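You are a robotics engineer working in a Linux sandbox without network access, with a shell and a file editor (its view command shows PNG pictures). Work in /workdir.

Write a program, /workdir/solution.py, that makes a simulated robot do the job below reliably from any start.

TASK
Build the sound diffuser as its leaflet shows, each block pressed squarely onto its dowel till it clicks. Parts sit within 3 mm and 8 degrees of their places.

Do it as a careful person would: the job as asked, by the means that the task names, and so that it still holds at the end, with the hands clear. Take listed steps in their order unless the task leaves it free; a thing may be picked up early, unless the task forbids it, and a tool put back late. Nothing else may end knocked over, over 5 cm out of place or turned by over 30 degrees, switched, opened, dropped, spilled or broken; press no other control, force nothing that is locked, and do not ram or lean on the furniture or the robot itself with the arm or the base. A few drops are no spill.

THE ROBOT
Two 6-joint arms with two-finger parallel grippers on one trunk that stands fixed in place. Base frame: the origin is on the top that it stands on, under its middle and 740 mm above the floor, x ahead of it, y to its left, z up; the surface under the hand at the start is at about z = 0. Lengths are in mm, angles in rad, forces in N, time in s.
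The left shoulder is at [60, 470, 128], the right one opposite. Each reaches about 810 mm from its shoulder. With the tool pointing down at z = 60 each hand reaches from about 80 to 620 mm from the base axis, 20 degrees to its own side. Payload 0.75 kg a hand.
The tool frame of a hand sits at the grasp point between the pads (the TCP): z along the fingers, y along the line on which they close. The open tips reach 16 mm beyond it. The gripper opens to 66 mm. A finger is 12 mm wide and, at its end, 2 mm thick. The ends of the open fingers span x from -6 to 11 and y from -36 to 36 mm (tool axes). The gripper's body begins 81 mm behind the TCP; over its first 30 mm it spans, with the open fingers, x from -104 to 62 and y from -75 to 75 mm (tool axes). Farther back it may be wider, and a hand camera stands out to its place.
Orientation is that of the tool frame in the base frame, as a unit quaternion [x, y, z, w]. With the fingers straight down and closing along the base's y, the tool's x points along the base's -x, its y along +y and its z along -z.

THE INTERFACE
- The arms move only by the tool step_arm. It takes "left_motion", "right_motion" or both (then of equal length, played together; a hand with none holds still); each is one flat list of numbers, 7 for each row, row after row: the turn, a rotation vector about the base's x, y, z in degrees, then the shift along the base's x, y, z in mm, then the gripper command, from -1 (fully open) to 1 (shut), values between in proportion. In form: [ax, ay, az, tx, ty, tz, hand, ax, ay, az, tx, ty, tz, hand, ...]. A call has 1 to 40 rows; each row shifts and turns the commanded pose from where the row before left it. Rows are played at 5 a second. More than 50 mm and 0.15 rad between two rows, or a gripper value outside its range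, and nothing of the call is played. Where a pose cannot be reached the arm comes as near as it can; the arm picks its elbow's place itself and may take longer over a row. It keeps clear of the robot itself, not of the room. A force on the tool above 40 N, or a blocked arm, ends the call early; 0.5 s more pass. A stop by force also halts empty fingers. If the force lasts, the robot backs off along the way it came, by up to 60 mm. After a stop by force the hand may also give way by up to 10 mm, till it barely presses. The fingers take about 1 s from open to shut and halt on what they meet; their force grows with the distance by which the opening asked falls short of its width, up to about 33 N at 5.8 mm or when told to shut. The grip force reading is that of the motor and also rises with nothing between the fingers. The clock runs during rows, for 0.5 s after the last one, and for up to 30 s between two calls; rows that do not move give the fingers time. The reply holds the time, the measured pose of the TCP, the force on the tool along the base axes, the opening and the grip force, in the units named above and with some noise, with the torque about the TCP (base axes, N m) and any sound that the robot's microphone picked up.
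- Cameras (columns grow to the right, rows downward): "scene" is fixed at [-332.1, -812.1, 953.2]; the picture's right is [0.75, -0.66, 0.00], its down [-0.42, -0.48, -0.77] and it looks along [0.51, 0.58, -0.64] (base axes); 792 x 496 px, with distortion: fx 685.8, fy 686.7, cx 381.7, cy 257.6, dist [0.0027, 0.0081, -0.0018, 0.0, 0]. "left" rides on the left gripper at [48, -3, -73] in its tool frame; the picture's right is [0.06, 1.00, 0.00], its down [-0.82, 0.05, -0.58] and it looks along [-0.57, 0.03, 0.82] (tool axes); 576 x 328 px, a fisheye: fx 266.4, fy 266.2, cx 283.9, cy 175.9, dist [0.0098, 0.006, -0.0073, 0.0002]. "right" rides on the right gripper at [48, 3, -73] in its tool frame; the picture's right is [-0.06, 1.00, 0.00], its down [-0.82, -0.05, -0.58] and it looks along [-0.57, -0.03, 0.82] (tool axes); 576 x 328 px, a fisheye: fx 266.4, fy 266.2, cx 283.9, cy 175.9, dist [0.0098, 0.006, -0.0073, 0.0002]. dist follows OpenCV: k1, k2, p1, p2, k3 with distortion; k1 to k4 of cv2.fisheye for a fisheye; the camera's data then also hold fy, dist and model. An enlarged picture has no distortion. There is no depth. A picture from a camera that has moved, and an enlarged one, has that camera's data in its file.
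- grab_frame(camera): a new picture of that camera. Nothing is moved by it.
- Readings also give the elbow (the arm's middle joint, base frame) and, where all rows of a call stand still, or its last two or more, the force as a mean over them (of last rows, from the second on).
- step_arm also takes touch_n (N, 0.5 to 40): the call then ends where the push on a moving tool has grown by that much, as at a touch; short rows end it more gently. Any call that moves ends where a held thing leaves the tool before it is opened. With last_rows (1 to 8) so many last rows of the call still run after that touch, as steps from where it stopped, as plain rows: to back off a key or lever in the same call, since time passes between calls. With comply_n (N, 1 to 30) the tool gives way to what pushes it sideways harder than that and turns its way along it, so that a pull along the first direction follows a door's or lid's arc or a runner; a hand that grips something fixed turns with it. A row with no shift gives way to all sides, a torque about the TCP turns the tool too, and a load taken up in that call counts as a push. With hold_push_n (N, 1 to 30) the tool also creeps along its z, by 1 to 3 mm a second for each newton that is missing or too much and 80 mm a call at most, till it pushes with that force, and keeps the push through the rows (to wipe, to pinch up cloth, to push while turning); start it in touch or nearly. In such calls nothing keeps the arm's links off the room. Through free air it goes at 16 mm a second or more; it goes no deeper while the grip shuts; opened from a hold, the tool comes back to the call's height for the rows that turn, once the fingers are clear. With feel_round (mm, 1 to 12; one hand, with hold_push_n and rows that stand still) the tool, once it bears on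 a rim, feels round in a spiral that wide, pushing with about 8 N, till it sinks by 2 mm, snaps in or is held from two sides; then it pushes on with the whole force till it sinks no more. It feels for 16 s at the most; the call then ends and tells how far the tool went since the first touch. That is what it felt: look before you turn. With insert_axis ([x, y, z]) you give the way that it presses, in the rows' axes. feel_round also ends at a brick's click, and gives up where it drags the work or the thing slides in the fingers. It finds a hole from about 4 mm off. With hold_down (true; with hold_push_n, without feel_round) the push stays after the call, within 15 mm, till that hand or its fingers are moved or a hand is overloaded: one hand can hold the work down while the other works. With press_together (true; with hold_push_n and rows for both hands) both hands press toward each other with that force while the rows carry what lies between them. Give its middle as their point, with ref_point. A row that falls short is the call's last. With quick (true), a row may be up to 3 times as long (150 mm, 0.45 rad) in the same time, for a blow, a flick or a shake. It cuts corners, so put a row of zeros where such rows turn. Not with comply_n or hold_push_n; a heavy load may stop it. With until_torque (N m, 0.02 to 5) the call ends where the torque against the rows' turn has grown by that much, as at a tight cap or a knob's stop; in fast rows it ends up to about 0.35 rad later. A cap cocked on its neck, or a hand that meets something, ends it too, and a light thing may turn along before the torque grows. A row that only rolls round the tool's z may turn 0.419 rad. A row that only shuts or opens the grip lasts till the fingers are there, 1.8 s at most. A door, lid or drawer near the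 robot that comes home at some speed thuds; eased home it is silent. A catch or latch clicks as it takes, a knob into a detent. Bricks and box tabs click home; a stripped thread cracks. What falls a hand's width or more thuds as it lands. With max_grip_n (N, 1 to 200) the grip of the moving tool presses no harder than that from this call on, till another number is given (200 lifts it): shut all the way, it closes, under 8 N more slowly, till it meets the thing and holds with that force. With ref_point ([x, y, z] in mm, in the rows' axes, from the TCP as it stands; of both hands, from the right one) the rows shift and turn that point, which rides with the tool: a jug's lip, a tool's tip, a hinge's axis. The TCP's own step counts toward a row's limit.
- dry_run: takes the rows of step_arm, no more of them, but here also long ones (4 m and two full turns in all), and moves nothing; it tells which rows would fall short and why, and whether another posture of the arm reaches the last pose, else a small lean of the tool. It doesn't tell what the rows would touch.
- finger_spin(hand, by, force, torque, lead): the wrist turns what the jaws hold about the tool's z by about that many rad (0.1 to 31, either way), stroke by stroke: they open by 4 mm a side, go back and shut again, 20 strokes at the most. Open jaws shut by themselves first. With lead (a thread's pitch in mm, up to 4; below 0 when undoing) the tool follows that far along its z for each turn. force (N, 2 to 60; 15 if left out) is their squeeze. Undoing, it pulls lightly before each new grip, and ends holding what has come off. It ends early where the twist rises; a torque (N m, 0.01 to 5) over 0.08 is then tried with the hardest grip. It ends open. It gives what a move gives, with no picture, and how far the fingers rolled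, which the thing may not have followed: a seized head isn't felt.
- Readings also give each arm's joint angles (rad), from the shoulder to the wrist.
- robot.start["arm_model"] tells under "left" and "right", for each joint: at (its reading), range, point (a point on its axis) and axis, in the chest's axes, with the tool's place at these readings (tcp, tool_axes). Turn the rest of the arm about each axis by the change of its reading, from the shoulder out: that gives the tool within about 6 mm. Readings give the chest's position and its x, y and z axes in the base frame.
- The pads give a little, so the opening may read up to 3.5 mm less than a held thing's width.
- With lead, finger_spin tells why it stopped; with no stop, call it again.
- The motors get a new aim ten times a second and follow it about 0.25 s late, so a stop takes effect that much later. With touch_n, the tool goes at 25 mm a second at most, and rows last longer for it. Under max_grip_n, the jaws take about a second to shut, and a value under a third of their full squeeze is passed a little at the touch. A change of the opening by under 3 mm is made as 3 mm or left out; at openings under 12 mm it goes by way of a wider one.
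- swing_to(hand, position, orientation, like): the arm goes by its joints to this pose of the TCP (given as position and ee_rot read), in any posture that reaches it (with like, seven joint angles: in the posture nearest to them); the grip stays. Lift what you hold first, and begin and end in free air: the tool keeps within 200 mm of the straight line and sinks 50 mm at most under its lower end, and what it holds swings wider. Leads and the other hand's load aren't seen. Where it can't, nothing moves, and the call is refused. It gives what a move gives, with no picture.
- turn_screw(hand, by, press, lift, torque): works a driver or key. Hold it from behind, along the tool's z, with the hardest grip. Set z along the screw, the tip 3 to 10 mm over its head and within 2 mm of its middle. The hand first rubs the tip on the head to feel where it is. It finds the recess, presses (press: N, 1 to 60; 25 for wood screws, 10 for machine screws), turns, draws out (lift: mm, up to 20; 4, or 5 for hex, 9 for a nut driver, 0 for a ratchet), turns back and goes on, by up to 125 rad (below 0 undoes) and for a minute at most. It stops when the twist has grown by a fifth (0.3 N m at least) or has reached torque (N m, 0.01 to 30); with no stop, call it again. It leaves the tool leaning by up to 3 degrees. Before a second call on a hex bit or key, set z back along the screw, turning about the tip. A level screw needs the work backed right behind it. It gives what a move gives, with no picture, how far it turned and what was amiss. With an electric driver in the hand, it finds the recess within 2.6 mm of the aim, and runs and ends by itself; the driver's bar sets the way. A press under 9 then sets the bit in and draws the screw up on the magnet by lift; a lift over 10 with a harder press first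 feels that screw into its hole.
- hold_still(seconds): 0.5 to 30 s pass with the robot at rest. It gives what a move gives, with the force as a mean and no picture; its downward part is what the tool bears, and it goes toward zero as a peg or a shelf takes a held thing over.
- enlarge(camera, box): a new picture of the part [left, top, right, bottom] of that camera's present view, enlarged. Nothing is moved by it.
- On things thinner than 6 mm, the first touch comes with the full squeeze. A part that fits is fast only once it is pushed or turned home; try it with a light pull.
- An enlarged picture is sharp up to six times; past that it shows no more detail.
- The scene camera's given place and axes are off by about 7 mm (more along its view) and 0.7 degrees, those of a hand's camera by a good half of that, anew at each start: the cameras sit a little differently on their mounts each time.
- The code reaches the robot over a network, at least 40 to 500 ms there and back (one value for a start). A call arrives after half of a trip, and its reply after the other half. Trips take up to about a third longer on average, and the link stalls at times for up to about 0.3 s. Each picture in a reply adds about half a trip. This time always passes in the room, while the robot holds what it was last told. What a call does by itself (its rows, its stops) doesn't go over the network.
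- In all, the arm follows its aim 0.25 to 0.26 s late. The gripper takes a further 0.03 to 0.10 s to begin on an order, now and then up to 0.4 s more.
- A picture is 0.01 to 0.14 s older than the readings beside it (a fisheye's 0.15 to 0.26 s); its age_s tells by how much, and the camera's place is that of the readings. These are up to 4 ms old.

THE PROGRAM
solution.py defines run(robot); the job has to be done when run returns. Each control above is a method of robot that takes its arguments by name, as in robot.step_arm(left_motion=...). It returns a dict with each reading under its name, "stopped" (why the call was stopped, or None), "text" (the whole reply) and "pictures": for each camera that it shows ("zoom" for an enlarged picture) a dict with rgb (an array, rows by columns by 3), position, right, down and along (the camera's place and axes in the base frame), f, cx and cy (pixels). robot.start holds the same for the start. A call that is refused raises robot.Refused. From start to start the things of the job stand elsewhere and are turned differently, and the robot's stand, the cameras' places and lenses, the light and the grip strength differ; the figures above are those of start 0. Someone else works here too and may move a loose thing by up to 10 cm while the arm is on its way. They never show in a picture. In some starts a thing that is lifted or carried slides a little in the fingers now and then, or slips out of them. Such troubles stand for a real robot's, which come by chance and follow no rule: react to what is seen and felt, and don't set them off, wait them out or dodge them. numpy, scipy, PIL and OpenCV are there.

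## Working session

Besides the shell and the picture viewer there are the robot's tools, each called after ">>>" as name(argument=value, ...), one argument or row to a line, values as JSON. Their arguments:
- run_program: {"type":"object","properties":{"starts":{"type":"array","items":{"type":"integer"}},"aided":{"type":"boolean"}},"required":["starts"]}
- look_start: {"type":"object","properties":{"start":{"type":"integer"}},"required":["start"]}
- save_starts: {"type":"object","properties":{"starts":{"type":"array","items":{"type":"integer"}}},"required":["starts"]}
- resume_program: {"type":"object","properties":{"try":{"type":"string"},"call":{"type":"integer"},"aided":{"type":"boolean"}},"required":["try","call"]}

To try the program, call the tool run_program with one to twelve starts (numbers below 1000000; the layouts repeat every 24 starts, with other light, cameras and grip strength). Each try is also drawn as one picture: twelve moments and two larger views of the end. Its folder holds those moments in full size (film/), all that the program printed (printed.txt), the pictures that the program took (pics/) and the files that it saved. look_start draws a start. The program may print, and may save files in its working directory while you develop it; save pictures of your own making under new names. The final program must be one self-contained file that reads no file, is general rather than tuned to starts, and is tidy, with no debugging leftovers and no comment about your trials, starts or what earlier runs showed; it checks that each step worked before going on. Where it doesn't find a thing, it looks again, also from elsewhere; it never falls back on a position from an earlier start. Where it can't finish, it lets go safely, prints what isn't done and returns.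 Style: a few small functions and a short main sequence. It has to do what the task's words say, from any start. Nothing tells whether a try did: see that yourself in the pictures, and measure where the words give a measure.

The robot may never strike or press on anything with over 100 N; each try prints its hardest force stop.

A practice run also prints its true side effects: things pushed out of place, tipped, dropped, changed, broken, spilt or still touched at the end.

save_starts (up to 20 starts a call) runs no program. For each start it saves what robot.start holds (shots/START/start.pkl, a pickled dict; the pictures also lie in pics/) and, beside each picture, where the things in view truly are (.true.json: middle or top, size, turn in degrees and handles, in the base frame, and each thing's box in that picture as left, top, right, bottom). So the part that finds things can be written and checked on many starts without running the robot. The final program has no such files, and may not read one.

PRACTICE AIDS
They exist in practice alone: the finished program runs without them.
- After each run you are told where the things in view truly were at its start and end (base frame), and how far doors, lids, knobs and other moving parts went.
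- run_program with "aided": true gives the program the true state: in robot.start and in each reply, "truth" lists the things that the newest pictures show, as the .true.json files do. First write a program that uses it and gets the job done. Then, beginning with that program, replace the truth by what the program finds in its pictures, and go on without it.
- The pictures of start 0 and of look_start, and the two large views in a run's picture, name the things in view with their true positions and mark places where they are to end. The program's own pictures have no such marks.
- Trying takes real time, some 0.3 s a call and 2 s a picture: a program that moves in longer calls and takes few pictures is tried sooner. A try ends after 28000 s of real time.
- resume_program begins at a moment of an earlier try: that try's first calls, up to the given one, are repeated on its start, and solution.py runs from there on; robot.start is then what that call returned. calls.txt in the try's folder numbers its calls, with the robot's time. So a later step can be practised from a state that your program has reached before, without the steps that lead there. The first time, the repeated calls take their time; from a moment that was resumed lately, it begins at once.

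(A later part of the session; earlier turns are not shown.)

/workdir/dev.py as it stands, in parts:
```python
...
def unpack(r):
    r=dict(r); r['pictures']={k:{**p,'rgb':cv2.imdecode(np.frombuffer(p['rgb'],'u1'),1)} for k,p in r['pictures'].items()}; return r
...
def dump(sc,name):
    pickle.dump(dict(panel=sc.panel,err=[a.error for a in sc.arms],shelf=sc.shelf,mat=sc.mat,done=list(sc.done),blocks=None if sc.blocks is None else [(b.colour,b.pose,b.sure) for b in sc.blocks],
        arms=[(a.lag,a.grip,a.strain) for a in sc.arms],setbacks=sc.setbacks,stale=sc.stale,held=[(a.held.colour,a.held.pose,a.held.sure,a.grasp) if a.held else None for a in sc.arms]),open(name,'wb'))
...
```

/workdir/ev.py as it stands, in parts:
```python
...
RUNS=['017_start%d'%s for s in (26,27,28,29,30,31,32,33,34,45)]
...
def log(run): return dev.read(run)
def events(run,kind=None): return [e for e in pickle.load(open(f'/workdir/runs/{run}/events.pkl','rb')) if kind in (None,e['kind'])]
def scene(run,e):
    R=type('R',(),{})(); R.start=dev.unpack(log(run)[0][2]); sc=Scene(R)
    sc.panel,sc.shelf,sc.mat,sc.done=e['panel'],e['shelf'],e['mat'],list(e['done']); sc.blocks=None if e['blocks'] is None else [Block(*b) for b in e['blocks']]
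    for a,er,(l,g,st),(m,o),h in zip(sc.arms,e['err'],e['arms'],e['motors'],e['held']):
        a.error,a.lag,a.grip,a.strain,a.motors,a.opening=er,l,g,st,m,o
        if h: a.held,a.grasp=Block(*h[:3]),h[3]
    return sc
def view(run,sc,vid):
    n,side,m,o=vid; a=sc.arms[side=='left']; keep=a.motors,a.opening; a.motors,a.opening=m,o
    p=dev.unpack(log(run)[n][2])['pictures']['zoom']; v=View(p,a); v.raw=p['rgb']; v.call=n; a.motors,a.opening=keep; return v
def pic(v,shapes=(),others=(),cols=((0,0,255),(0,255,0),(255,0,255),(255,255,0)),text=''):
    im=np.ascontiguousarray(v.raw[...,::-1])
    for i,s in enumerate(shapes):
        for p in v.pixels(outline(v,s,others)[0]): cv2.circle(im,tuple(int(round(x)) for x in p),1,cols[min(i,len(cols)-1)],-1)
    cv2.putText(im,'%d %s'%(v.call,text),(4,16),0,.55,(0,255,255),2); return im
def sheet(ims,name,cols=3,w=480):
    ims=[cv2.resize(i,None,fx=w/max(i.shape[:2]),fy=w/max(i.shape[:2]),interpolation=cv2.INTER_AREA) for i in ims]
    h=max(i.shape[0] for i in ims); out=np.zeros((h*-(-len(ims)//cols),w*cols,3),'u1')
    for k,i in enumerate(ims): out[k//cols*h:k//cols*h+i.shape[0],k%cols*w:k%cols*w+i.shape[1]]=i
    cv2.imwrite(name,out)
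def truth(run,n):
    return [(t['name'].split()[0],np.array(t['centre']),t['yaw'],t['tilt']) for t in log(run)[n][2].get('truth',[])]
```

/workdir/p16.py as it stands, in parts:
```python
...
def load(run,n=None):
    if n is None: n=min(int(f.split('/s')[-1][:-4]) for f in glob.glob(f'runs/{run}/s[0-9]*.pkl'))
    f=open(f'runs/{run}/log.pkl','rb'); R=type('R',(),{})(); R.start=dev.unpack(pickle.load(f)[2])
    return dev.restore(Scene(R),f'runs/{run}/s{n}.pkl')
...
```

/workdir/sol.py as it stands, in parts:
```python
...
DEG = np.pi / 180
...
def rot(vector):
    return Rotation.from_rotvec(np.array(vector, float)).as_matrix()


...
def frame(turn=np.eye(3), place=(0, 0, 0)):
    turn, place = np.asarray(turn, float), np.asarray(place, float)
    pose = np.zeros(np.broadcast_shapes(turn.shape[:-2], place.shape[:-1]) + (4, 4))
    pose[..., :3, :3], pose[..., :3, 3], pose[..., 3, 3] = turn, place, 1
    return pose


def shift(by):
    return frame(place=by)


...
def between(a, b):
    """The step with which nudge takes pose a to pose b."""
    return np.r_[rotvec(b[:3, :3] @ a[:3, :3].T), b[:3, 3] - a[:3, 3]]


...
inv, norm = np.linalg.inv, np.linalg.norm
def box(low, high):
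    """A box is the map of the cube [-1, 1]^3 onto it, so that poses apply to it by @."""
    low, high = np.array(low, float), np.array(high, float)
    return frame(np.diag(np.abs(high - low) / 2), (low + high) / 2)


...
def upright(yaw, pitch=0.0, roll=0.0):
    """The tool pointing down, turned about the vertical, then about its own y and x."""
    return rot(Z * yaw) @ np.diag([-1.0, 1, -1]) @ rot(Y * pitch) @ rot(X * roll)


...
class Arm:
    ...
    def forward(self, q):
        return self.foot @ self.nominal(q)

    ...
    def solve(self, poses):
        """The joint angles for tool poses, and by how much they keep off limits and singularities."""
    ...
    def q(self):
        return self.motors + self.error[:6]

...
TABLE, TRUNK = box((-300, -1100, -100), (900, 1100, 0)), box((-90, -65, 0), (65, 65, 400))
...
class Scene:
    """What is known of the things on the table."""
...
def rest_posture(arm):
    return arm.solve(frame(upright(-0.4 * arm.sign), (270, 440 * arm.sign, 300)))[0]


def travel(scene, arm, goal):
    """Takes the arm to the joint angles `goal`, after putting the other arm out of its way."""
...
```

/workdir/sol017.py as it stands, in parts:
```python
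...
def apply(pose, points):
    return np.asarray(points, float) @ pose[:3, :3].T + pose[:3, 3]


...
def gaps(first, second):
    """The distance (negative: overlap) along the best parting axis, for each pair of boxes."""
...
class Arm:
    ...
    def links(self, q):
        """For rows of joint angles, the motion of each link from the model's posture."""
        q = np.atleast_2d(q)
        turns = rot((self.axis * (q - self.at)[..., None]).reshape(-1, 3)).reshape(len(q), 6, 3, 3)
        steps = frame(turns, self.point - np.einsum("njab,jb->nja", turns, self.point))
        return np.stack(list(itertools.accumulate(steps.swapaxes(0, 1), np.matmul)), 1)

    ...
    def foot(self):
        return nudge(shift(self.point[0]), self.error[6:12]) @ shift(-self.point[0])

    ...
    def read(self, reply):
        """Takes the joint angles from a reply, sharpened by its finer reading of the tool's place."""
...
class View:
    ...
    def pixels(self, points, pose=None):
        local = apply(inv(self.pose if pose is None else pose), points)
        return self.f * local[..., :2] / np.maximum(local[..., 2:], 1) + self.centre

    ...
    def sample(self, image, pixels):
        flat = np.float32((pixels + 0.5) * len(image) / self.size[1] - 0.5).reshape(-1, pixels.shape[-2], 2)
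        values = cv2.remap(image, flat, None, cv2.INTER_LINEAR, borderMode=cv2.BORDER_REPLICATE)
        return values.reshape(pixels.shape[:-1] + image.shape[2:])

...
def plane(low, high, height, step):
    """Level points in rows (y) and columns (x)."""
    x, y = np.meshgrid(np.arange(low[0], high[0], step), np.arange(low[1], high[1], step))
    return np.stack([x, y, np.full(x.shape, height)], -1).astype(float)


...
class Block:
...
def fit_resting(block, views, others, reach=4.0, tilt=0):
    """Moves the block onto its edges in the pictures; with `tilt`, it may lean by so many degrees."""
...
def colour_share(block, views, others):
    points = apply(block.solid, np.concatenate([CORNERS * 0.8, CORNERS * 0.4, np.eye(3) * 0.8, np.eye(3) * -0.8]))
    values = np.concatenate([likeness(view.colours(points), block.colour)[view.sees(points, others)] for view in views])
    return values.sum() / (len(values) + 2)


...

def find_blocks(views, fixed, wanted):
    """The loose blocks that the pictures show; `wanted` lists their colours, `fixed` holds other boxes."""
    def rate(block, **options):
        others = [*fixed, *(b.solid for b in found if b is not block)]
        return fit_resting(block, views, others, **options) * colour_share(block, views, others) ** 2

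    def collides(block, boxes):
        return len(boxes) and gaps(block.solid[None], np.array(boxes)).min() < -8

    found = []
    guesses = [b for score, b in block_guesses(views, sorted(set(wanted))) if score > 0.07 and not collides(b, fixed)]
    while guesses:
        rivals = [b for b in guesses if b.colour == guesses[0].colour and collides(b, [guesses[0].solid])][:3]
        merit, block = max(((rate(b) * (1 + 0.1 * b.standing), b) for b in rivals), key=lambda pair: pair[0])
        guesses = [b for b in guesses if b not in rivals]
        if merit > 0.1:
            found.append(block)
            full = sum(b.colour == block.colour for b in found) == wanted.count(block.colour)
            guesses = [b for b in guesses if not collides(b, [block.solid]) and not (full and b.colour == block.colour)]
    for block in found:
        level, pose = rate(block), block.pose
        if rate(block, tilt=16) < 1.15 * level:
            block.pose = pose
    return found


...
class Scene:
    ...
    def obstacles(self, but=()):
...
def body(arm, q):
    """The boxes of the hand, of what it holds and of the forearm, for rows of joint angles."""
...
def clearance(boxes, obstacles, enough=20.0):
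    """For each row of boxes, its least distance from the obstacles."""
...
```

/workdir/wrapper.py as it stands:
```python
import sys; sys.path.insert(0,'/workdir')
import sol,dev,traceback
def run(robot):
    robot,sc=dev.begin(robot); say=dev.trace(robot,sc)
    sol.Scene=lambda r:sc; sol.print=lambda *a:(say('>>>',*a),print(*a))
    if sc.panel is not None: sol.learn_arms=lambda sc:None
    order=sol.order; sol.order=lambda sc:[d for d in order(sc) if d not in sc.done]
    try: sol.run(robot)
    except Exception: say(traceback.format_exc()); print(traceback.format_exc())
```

```bash
cd /workdir; python3 - <<'EOF'
from ev import *
import re,collections
for run in RUNS:
    el=[]
    for i,(n,k,r) in enumerate(log(run)):
        if n=='step_arm':
            for line in r['text'].split('\n'):
                if 'leant' in line or 'thud' in line: print(run,i,line)
            el.append(max(r['left_joint angles'][3],r['right_joint angles'][3]))
    print(run,np.round(np.percentile(el,[50,90,97,100]),2).tolist())
print(dev.unpack(log(RUNS[0])[0][2])['arm_model']['right'])
EOF
cat > solution.py <<'EOF'
import sys; sys.path.insert(0,'/workdir')
import sol,pickle,numpy as np; from sol import *
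def run(robot):
    sc=Scene(robot); rng=np.random.default_rng(int(robot.start['left_position'][0]*10)); out=[]
    travel(sc,sc.arms[0],rest_posture(sc.arms[0]))
    for it in range(420):
        arm=sc.arms[it%2]
        while True:
            if it%4<2: p=arm.point[0]*(1,1,0)+rng.uniform(90,330)*rot(Z*rng.uniform(-2,2))@X+Z*rng.uniform(15,90)
            else: p=np.array([rng.uniform(-30,190),rng.uniform(-200,260)*arm.sign,rng.uniform(15,90)])
            T=frame(upright(rng.uniform(-np.pi,np.pi),rng.uniform(-1.1,1.1)),p); q,sp=arm.solve(T); q2,sp2=arm.solve(shift(120*Z+40*X)@T)
            if min(sp,sp2)>0: break
        path=np.r_[np.linspace(arm.q,q2,17)[1:],np.linspace(q2,q,21)[1:]]
        last=arm.pose; rows=[]
        for T in arm.forward(path):
            d=between(last,T); last=T; rows+=[*d[:3]/DEG,*d[3:],-1]
        try: r=robot.dry_run(**{arm.side+'_motion':[float(v) for v in rows]}); out.append((arm.side,path,r['text']))
        except robot.Refused as e: out.append((arm.side,path,'REFUSED '+str(e)))
        if it%20==19: pickle.dump(out,open('dry.pkl','wb'))
    pickle.dump(out,open('dry.pkl','wb'))
EOF
```

```text
017_start26 [1.77, 1.88, 2.07, 2.44]
017_start27 [1.78, 2.32, 2.48, 2.56]
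017_start28 [1.77, 2.31, 2.54, 2.75]
017_start29 [1.76, 2.2, 2.43, 2.61]
017_start30 [1.77, 2.16, 2.34, 2.54]
017_start31 [1.78, 2.28, 2.67, 2.83]
017_start32 [1.79, 2.32, 2.41, 2.79]
017_start33 [1.78, 2.28, 2.61, 2.79]
017_start34 112 the left wrist leant on something, up to 8 N
017_start34 215 heard: thud
017_start34 [1.78, 2.53, 2.64, 2.75]
017_start45 [2.13, 2.56, 2.64, 2.64]
{'at': [0.92502, 0.37664, 0.0, 1.07233, 0.0007, 1.71548, 0.91508], 'range': [[-3.05433, 3.05433], [-1.81514, 1.22173], [0.0, 0.0], [0.03491, 3.10669], [-3.05433, 3.05433], [-1.8326, 2.19911], [-3.05433, 3.05433]], 'point': [[60.0, -470.0, -48.0], [60.0, -470.0, 0.0], [60.0, -470.0, 0.0], [159.7, -337.6, 257.1], [279.2, -179.1, 281.4], [339.0, -99.8, 293.5], [337.4, -101.7, 188.8]], 'axis': [[0.0, 0.0, 1.0], [-0.7986, 0.6018, 0.0], [0.0, 0.0, 0.0], [-0.7986, 0.6018, 0.0], [0.5974, 0.7927, 0.1215], [-0.7987, 0.6018, 0.0007], [-0.0144, -0.0179, -0.9997]], 'slides': [False, False, False, False, False, False, False], 'tcp': [336.2, -103.4, 93.9], 'tool_axes': [[-0.9999, -0.0091, 0.0138], [-0.0094, 0.9998, -0.0178], [-0.0136, -0.0179, -0.9997]]}
```

>>> run_program(
  starts=[26],
)

```text
start 26: the program ran to its end; ended at 107 s after 422 calls; force stops 0; side effects: none; picture: runs/018_start26/film.png
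truly, at the start (base frame, mm): diffuser panel middle [375.0, -80.0, 25.0], turned -90.0 degrees; red diffuser block middle [458.0, 262.0, 31.0], turned -4.0 degrees; yellow diffuser block middle [350.0, -358.0, 34.0], turned -66.0 degrees; black diffuser block middle [385.0, 114.0, 31.0], turned 13.0 degrees; white diffuser block middle [242.0, 127.0, 24.0], turned 87.0 degrees; teal diffuser block middle [329.0, -433.0, 31.0], turned 74.0 degrees; white diffuser block middle [369.0, 330.0, 24.0], turned 127.0 degrees; black diffuser block middle [467.0, -259.0, 31.0], turned -114.0 degrees; teal diffuser block middle [462.0, 331.0, 31.0], turned 111.0 degrees; red diffuser block middle [475.0, -365.0, 54.0], turned -98.0 degrees; yellow diffuser block middle [498.0, -455.0, 34.0], turned -93.0 degrees; teal diffuser block middle [387.0, -262.0, 31.0], turned -59.0 degrees; white diffuser block middle [297.0, 214.0, 24.0], turned -98.0 degrees; yellow diffuser block middle [315.0, -285.0, 34.0], turned -97.0 degrees; black diffuser block middle [482.0, 187.0, 31.0], turned 3.0 degrees; red diffuser block middle [230.0, 247.0, 31.0], turned -166.0 degrees
truly, at the end (base frame, mm): diffuser panel middle [375.0, -80.0, 25.0], turned -90.0 degrees; red diffuser block middle [458.0, 262.0, 31.0], turned -4.0 degrees; yellow diffuser block middle [350.0, -358.0, 34.0], turned -66.0 degrees; black diffuser block middle [385.0, 114.0, 31.0], turned 13.0 degrees; white diffuser block middle [242.0, 127.0, 24.0], turned 87.0 degrees; teal diffuser block middle [329.0, -433.0, 31.0], turned 74.0 degrees; white diffuser block middle [369.0, 330.0, 24.0], turned 127.0 degrees; black diffuser block middle [467.0, -259.0, 31.0], turned -114.0 degrees; teal diffuser block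 middle [462.0, 331.0, 31.0], turned 111.0 degrees; red diffuser block middle [475.0, -365.0, 54.0], turned -98.0 degrees; yellow diffuser block middle [498.0, -455.0, 34.0], turned -93.0 degrees; teal diffuser block middle [387.0, -262.0, 31.0], turned -59.0 degrees; white diffuser block middle [297.0, 214.0, 24.0], turned -98.0 degrees; yellow diffuser block middle [315.0, -285.0, 34.0], turned -97.0 degrees; black diffuser block middle [482.0, 187.0, 31.0], turned 3.0 degrees; red diffuser block middle [230.0, 247.0, 31.0], turned -166.0 degrees
```

```bash
cd /workdir; cp wrapper.py solution.py; python3 - <<'EOF'
import pickle,re,collections
D=pickle.load(open('runs/018_start26/dry.pkl','rb'))
C=collections.Counter(re.sub(r'\d[\d.]*','#',t)[:160] for s,p,t in D)
for k,v in C.most_common(12): print(v,k)
print([t for s,p,t in D if 'body' in t][0][:900])
EOF
```

```text
304 every row is in reach
8 left hand would fall short: row #, #, #, #, #, #, # (row #: the arm would meet the robot's body; short by # mm and # rad; no clear posture reaches the last pose
7 right hand would fall short: row #, #, #, #, #, #, #, #, #, #, #, #, #, #, #, #, #, #, #, #, # (row #: the arm would meet the robot's body; short by # mm and # 
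6 right hand would fall short: row #, #, #, #, #, # (row #: the arm would meet the robot's body; short by # mm and # rad; no clear posture reaches the last pose f
5 left hand would fall short: row #, #, #, #, #, #, #, #, # (row #: the arm would meet the robot's body; short by # mm and # rad; no clear posture reaches the las
5 left hand would fall short: row #, #, #, # (row #: the arm would meet the robot's body; short by # mm and # rad; no clear posture reaches the last pose from her
5 left hand would fall short: row #, #, #, #, # (row #: the arm would meet the robot's body; short by # mm and # rad; no clear posture reaches the last pose from 
5 right hand would fall short: row #, #, #, #, #, #, #, # (row #: the arm would meet the robot's body; short by # mm and # rad; no clear posture reaches the last 
4 left hand would fall short: row #, # (row #: the arm would meet the robot's body; short by # mm and # rad; no clear posture reaches the last pose from here; it 
4 left hand would fall short: row #, #, #, #, #, #, #, #, #, #, #, #, #, #, #, #, #, #, #, #, # (row #: the arm would meet the robot's body; short by # mm and # r
3 left hand would fall short: row #, #, #, #, #, #, #, #, #, #, #, #, #, #, #, # (row #: the arm would meet the robot's body; short by # mm and # rad; no clear po
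3 right hand would fall short: row #, #, #, # (row #: the arm would meet the robot's body; short by # mm and # rad; no clear posture reaches the last pose from he
left hand would fall short: row 22, 23, 24, 25, 26, 27, 28, 29, 30, 31, 32, 33, 34, 35, 36 (row 22: the arm would meet the robot's body; short by 5.0 mm and 0.0 rad; no clear posture reaches the last pose from here)
```

```bash
cd /workdir; cat > q3.py <<'EOF'
from ev import *
import re
D=pickle.load(open('runs/018_start26/dry.pkl','rb'))
R=type('R',(),{})(); R.start=dev.unpack(log('017_start26')[0][2]); sc=Scene(R)
ok=[];bad=[]
for s,p,t in D:
    a=sc.arms[s=='left']; m=re.search(r'fall short: row (\d+)',t)
    if t.startswith('REF'): continue
    k=int(m.group(1))-1 if m else len(p)
    if m and 'body' not in t: print(t[:200]); continue
    def feats(q):
        B=body(a,q); links=a.foot@a.links(q)
        up=a.point[2]-a.point[1]; axes=np.c_[up/2,40*a.axis[2],35*np.cross(up/norm(up),a.axis[2])]
        upper=links[:,1]@frame(axes,a.point[1]+up/2)
        base=shift(a.point[0]*(1,1,0))@box((-75,-75,0),(75,75,150))
        g=lambda ob:clearance(B[:,:-1],[ob],200)
        wrist=np.einsum('nab,b->na',links[:,3,:3,:3],a.point[4])+links[:,3,:3,3]
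        return np.c_[g(base),clearance(B,[TRUNK],200),[gaps(B[i,:-1],upper[i][None]).min() for i in range(len(q))],q[:,2],q[:,4],norm(wrist-a.point[1],axis=1),a.forward(q)[:,:3,3]*(1,a.sign,1)]
    if k>3: ok.append(feats(p[max(k-8,0):k-(1 if m else 0)]))
    if m: bad.append(feats(p[k:k+1])[0])
ok=np.concatenate(ok); bad=np.array(bad)
print('base trunk upper elbow flex wristdist xyz')
np.set_printoptions(precision=2)
nb=bad[:,7]>230
print('near base'); print(bad[nb][np.argsort(-bad[nb,0])][:25])
print('near trunk'); print(bad[~nb][np.argsort(-bad[~nb,1])][:14])
for j in range(6): print(j,np.percentile(ok[:,j],[0,1,5,20,80,95,99,100]))
EOF
python3 q3.py
```

```text
base trunk upper elbow flex wristdist xyz
near base
[[ 32.4  200.    88.97   2.41   1.44 271.   187.11 442.49  51.33]
 [ 25.27 200.    72.47   2.38   1.57 279.15 195.19 473.17  90.3 ]
 [ 22.33 200.    70.4    2.8    1.04 160.66 276.57 556.52  28.29]
 [ 20.41 200.    62.36   2.56   1.26 230.09 184.87 459.79  54.1 ]
 [ 17.   200.    76.23   2.33   1.64 291.5  129.05 589.53  66.63]
 [ 13.19 200.    58.02   2.5    1.45 246.7   68.31 593.08  96.66]
 [ 12.87 109.71  50.72   2.44   1.58 262.92 103.02 343.44  91.86]
 [ 10.18 161.37  51.27   2.63   1.   209.73  81.43 309.06  56.61]
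 [ 10.   109.06  54.63   2.35   1.59 287.83 170.62 368.51  82.98]
 [  9.92 200.    49.06   2.55   1.22 231.68 197.13 535.27  96.37]
 [  8.4  158.5   58.19   2.55   1.29 233.08 155.86 369.38  88.41]
 [  5.86 200.    54.79   2.83   0.52 150.8  238.38 560.94  29.4 ]
 [  4.98 200.    48.19   2.86   1.12 142.41 218.02 304.54  99.94]
 [  4.84 200.    70.51   2.58   1.   224.71 217.9  550.01  29.72]
 [  1.82 185.64  14.63   2.55   1.4  232.68  70.75 351.31  98.83]
 [  1.55 200.     3.09   2.5    1.91 247.26 109.51 551.96 168.01]
 [ -0.94 200.    47.9    2.52   1.43 240.11 138.23 600.13  81.72]
 [ -1.33 144.04  59.28   2.81   0.87 159.37 120.35 248.77  93.09]
 [ -1.78 176.25  60.66   2.52   1.25 240.   196.64 389.34  74.23]
 [ -2.6  200.   -27.7    2.73   1.17 181.07 118.68 364.03  90.45]
 [ -2.79 200.    38.55   2.59   1.26 220.41 214.35 478.7   82.17]
 [ -3.5  200.    24.17   2.63   1.34 208.88 199.44 495.36  99.29]
 [ -4.77 200.    45.27   2.61   1.08 215.88 207.84 532.86  75.1 ]
 [ -5.78 181.22  36.61   2.64   1.09 207.35  90.89 323.12  75.58]
 [ -6.29 200.    40.84   2.86   1.21 142.15  67.32 690.03  87.98]]
near trunk
[[   3.58  116.98   39.47    2.88    0.63  137.03   42.24  213.45   97.54]
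 [ 200.    -35.17  218.81    1.22    1.41  528.88   57.06  -28.87   55.26]
 [ 200.    -37.01  209.92    1.66    1.41  449.83   44.05   36.64   90.92]
 [ 200.    -38.78  204.23    1.52    1.05  478.15   77.52  -18.36   53.23]
 [ 200.    -42.07  214.54    1.14    1.24  538.94    7.89 -101.27   44.82]
 [ 200.    -44.98  209.34    1.97    0.93  382.05   10.5    89.5    51.37]
 [ 200.    -47.94  228.69    1.45    1.52  491.09   93.2    65.32   32.42]
 [ 200.    -50.86  163.05    1.64    1.62  455.05   16.79   65.36  105.51]
 [ 144.93  -52.4   181.43    2.26    0.77  311.12   30.9    45.75  115.52]
 [ 200.    -53.4   211.39    1.81    0.99  418.29   49.43  -18.65  115.18]
 [ 200.    -54.26  215.76    1.85    0.89  409.91   95.68   45.35   28.42]
 [ 200.    -54.84  194.      1.81    1.19  419.79    5.17   95.97   73.08]
 [ 200.    -57.12  209.22    1.76    1.15  429.8    81.11   58.13   41.14]
 [ 200.    -57.38  189.61    0.97    1.66  561.18   17.63  -39.75  134.74]]
0 [-50.46 -25.81  -7.28  30.37 200.   200.   200.   200.  ]
1 [-100.13  -86.24  -65.43  -12.51  200.    200.    200.    200.  ]
2 [-17.47   6.03  24.91  78.31 202.16 215.26 222.63 231.37]
3 [0.66 1.   1.22 1.69 2.51 2.71 2.8  2.89]
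4 [0.34 0.49 0.69 0.92 1.51 1.73 1.91 2.02]
5 [135.85 161.37 188.35 244.14 443.7  527.61 557.26 589.3 ]
```

```bash
cd /workdir; cat >> q3.py <<'EOF'
print()
OK=[];BAD=[]
for s,p,t in D:
    a=sc.arms[s=='left']; m=re.search(r'fall short: row (\d+)',t)
    if t.startswith('REF'): continue
    k=int(m.group(1))-1 if m else len(p); M=np.diag([1,a.sign,1,1.])
    if m: BAD.append(M@body(a,p[k:k+1])[0,:-1])
    if k>20: OK.append(M@body(a,p[k-3:k-2])[0,:-1])
a=sc.arms[0]
for i in (507,552,597,641): a.read(log('017_start31')[i][2]); BAD.append(np.diag([1,-1,1,1.])@body(a,a.q[None])[0,:-1])
OK=np.array(OK);BAD=np.array(BAD); mid=BAD[:,0,1,3]; nb=mid>200; no=OK[:,0,1,3]>200
for w in (75,90,100,110):
  for h in (150,170,190,210):
    B=[shift((60,470,0))@box((-w,-w,0),(w,w,h))]
    B2=[shift((60,470,0))@frame(rot(Z*t))@box((-w,-w*.42,0),(w,w*.42,h)) for t in np.arange(4)*np.pi/4]
    print(w,h,'box missed',(clearance(BAD[nb],B)>1).sum(),'of',nb.sum(),'ok kept',(clearance(OK[no],B)>1).mean().round(2),'| round missed',(clearance(BAD[nb],B2)>1).sum(),(clearance(OK[no],B2)>1).mean().round(2))
for x in (0,20,30,40):
  for y in (20,30,40,50):
    B=[box((-90,-y,0),(x,y,400))]; print(x,y,'missed',(clearance(BAD[~nb],B)>1).sum(),'of',(~nb).sum(),'kept',(clearance(OK[~no],B)>1).mean().round(2),end=' | ')
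  print()
EOF
python3 q3.py | tail -21; ls runs/017_start33/film | head -20
```

```text
75 150 box missed 20 of 63 ok kept 0.82 | round missed 26 0.85
75 170 box missed 17 of 63 ok kept 0.79 | round missed 24 0.82
75 190 box missed 17 of 63 ok kept 0.78 | round missed 24 0.82
75 210 box missed 16 of 63 ok kept 0.76 | round missed 22 0.81
90 150 box missed 9 of 63 ok kept 0.71 | round missed 15 0.79
90 170 box missed 8 of 63 ok kept 0.66 | round missed 12 0.76
90 190 box missed 6 of 63 ok kept 0.66 | round missed 10 0.75
90 210 box missed 5 of 63 ok kept 0.65 | round missed 9 0.73
100 150 box missed 2 of 63 ok kept 0.65 | round missed 5 0.73
100 170 box missed 1 of 63 ok kept 0.61 | round missed 4 0.68
100 190 box missed 1 of 63 ok kept 0.61 | round missed 4 0.68
100 210 box missed 1 of 63 ok kept 0.6 | round missed 4 0.66
110 150 box missed 1 of 63 ok kept 0.57 | round missed 2 0.64
110 170 box missed 0 of 63 ok kept 0.55 | round missed 1 0.63
110 190 box missed 0 of 63 ok kept 0.55 | round missed 1 0.62
110 210 box missed 0 of 63 ok kept 0.55 | round missed 1 0.61
0 20 missed 14 of 57 kept 0.84 | 0 30 missed 12 of 57 kept 0.82 | 0 40 missed 11 of 57 kept 0.81 | 0 50 missed 6 of 57 kept 0.77 | 
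20 20 missed 7 of 57 kept 0.76 | 20 30 missed 6 of 57 kept 0.74 | 20 40 missed 6 of 57 kept 0.72 | 20 50 missed 4 of 57 kept 0.68 | 
30 20 missed 4 of 57 kept 0.72 | 30 30 missed 3 of 57 kept 0.7 | 30 40 missed 2 of 57 kept 0.68 | 30 50 missed 1 of 57 kept 0.63 | 
40 20 missed 2 of 57 kept 0.67 | 40 30 missed 2 of 57 kept 0.65 | 40 40 missed 2 of 57 kept 0.62 | 40 50 missed 1 of 57 kept 0.57 | 
00_0s.png
01_70s.png
02_117s.png
03_204s.png
04_318s.png
05_445s.png
06_689s.png
07_903s.png
08_1111s.png
09_1382s.png
10_1617s.png
11_1948s.png
```

View /workdir/runs/017_start33/film.png

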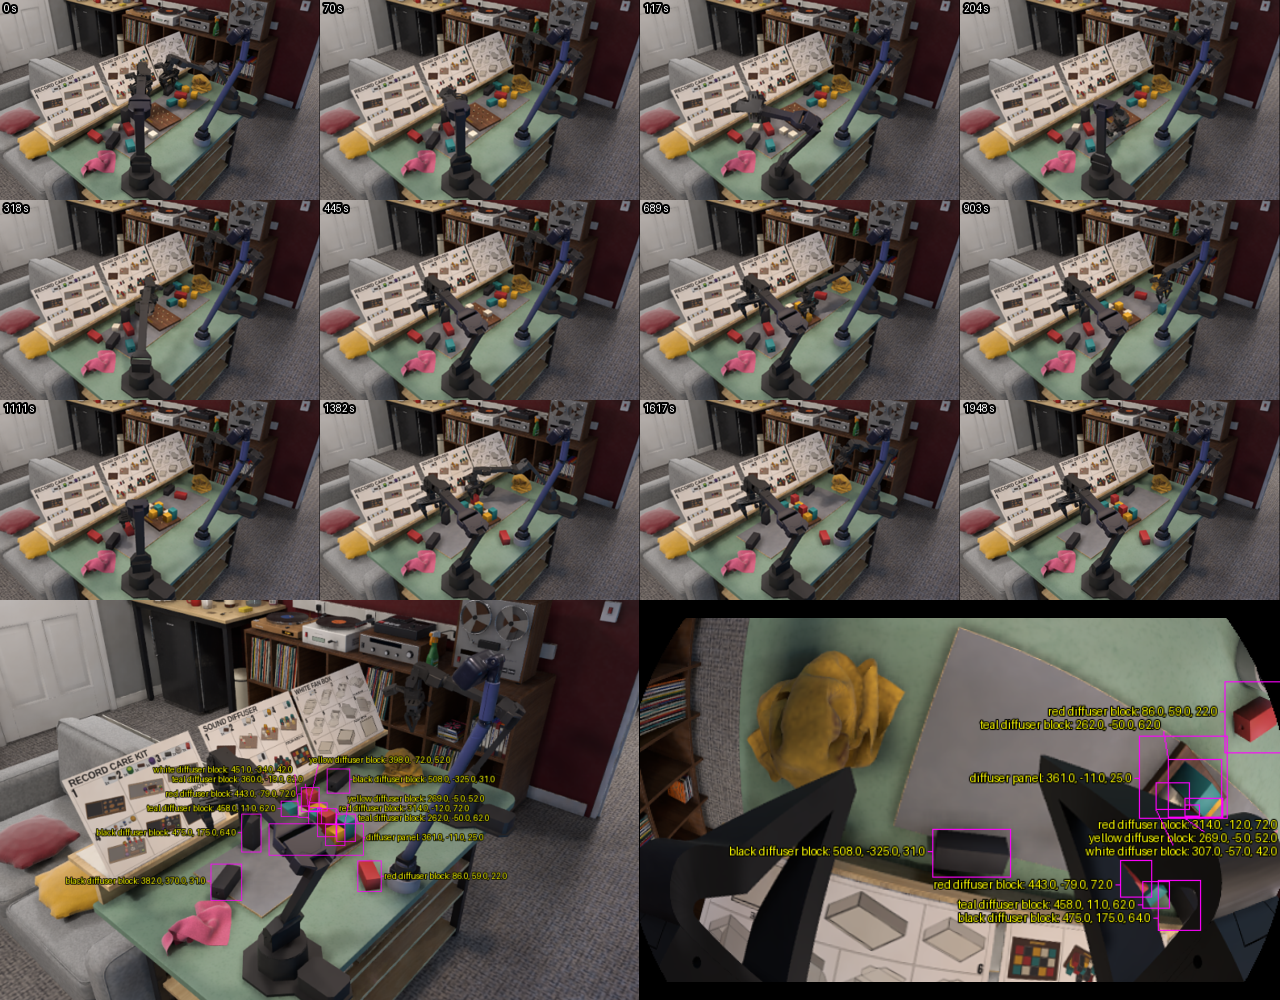

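```bash
cd /workdir
cat > q4.py <<'EOF'
from ev import *
ims=[]
for s,n in ((27,436),(29,1009),(28,121),(34,319),(30,356),(31,1017),(33,330),(29,305),(29,1046)):
    run='017_start%d'%s; L=log(run)
    e=[e for e in events(run) if e['kind'] in('confirm','find_hole') and e['n']<=n][-1]; sc=scene(run,e); b=sc.blocks[e['block']]
    a=sc.arms[L[n][1]['camera']=='left']; a.read([r for k,_,r in L[:n] if k=='step_arm'][-1]); v=view(run,sc,(n,a.side,a.motors,a.opening))
    t=Block(b.colour,b.pose); rest=sc.obstacles(but=[b]); q=fit_resting(t,[v],rest,7); c=colour_share(t,[v],rest)
    T=min((x for x in truth(run,n) if x[0]==b.colour),key=lambda x:norm(x[1]-b.place),default=None)
    print(s,n,e['kind'],b.colour,b.place,'q %.2f c %.2f'%(q,c),T)
    ims.append(pic(v,[b.solid,t.solid],rest,text='s%d q%.2f c%.2f'%(s,q,c)))
sheet(ims,'/tmp/a.png',3,430)
EOF
python3 q4.py
```

```text
27 436 find_hole teal [ 403.9 -494.9   29.5] q 0.46 c 0.21 ('teal', array([ 408., -489.,   31.]), -92.0, 90)
29 1009 find_hole black [466.8 349.5  64.2] q 0.71 c 0.31 ('black', array([478., 344.,  64.]), -88.0, 0)
28 121 confirm white [272.1 277.6  24.3] q 0.73 c 0.20 ('white', array([280., 277.,  24.]), -125.0, 0)
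34 319 confirm white [313.5 562.7  25.7] q 0.67 c 0.21 ('white', array([316., 561.,  24.]), 137.0, 90)
30 356 confirm teal [ 461.9 -288.4   29.3] q 0.30 c 0.16 ('teal', array([ 408., -299.,   31.]), 173.0, 90)
31 1017 find_hole black [478.8 226.4  63.9] q 0.72 c 0.28 ('black', array([481., 224.,  64.]), -84.0, 0)
33 330 confirm yellow [ 316.3 -386.1   33.7] q 0.11 c 0.00 ('yellow', array([ 296., -302.,   34.]), -162.0, 0)
29 305 confirm yellow [ 353.4 -326.1   33.2] q 0.72 c 0.88 ('yellow', array([ 358., -326.,   34.]), -156.0, 0)
29 1046 find_hole black [470.9 345.6  64.1] q 0.65 c 0.25 ('black', array([478., 344.,  64.]), -88.0, 0)
```

View /tmp/a.png

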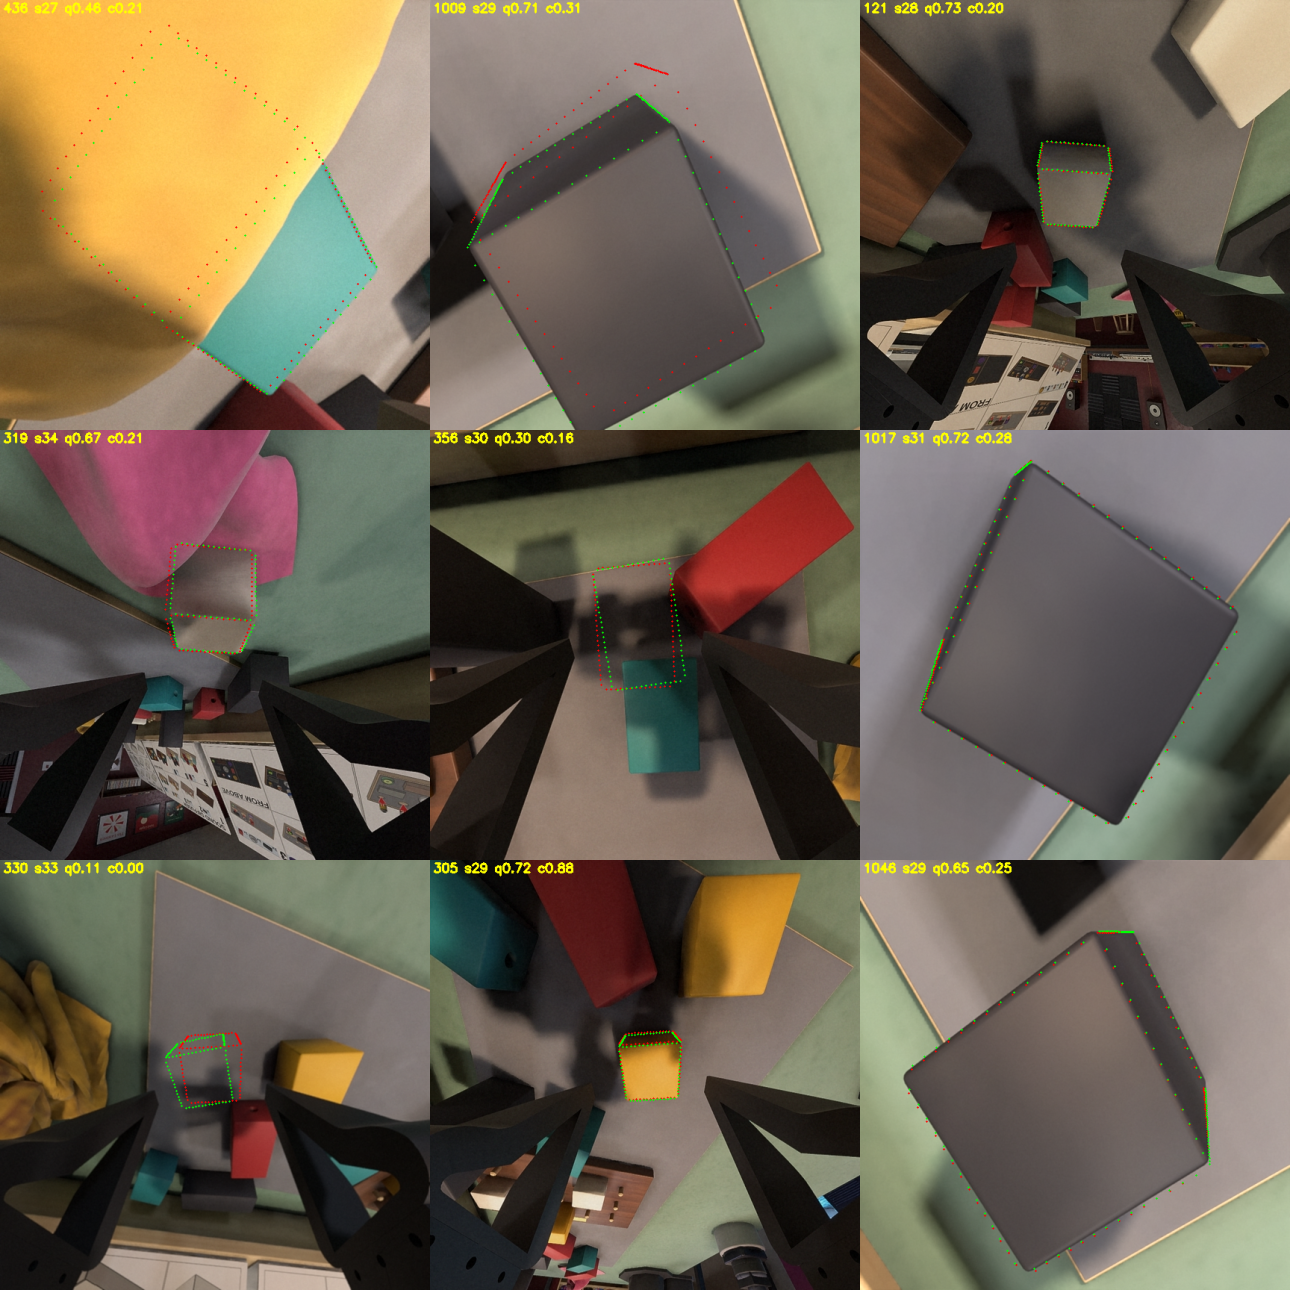

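```bash
cd /workdir; cat > q5.py <<'EOF'
from ev import *
ims=[]; P=[]
for run in RUNS:
    e=events(run,'find_blocks')[0]; sc=scene(run,e); V=[view(run,sc,v) for v in e['views']]
    pts=plane((-80,-850),(640,850),25,3.0); tot=0;cnt=1e-3
    for v in V:
        f=v.sample(v.free,v.pixels(pts))[...,None]; tot=tot+f*v.sample(v.rgb,v.pixels(pts)); cnt=cnt+f
    im=np.uint8(np.clip(tot/cnt,0,255))[...,::-1].transpose(1,0,2)[::-1,::-1].copy()
    e2=[x for x in events(run) if x['mat'] is not None][0]; m=e2['mat']
    px=lambda p:(int((850-p[1])/3),int((640-p[0])/3))
    c=apply(m,[[1,1,1],[1,-1,1],[-1,-1,1],[-1,1,1]])
    cv2.polylines(im,[np.array([px(p) for p in c])],True,(255,0,0),1)
    cv2.putText(im,run[-2:],(4,16),0,.55,(0,255,255),2); ims.append(im)
sheet(ims,'/tmp/a.png',2,567)
EOF
python3 q5.py
```

```text
(no output)
```

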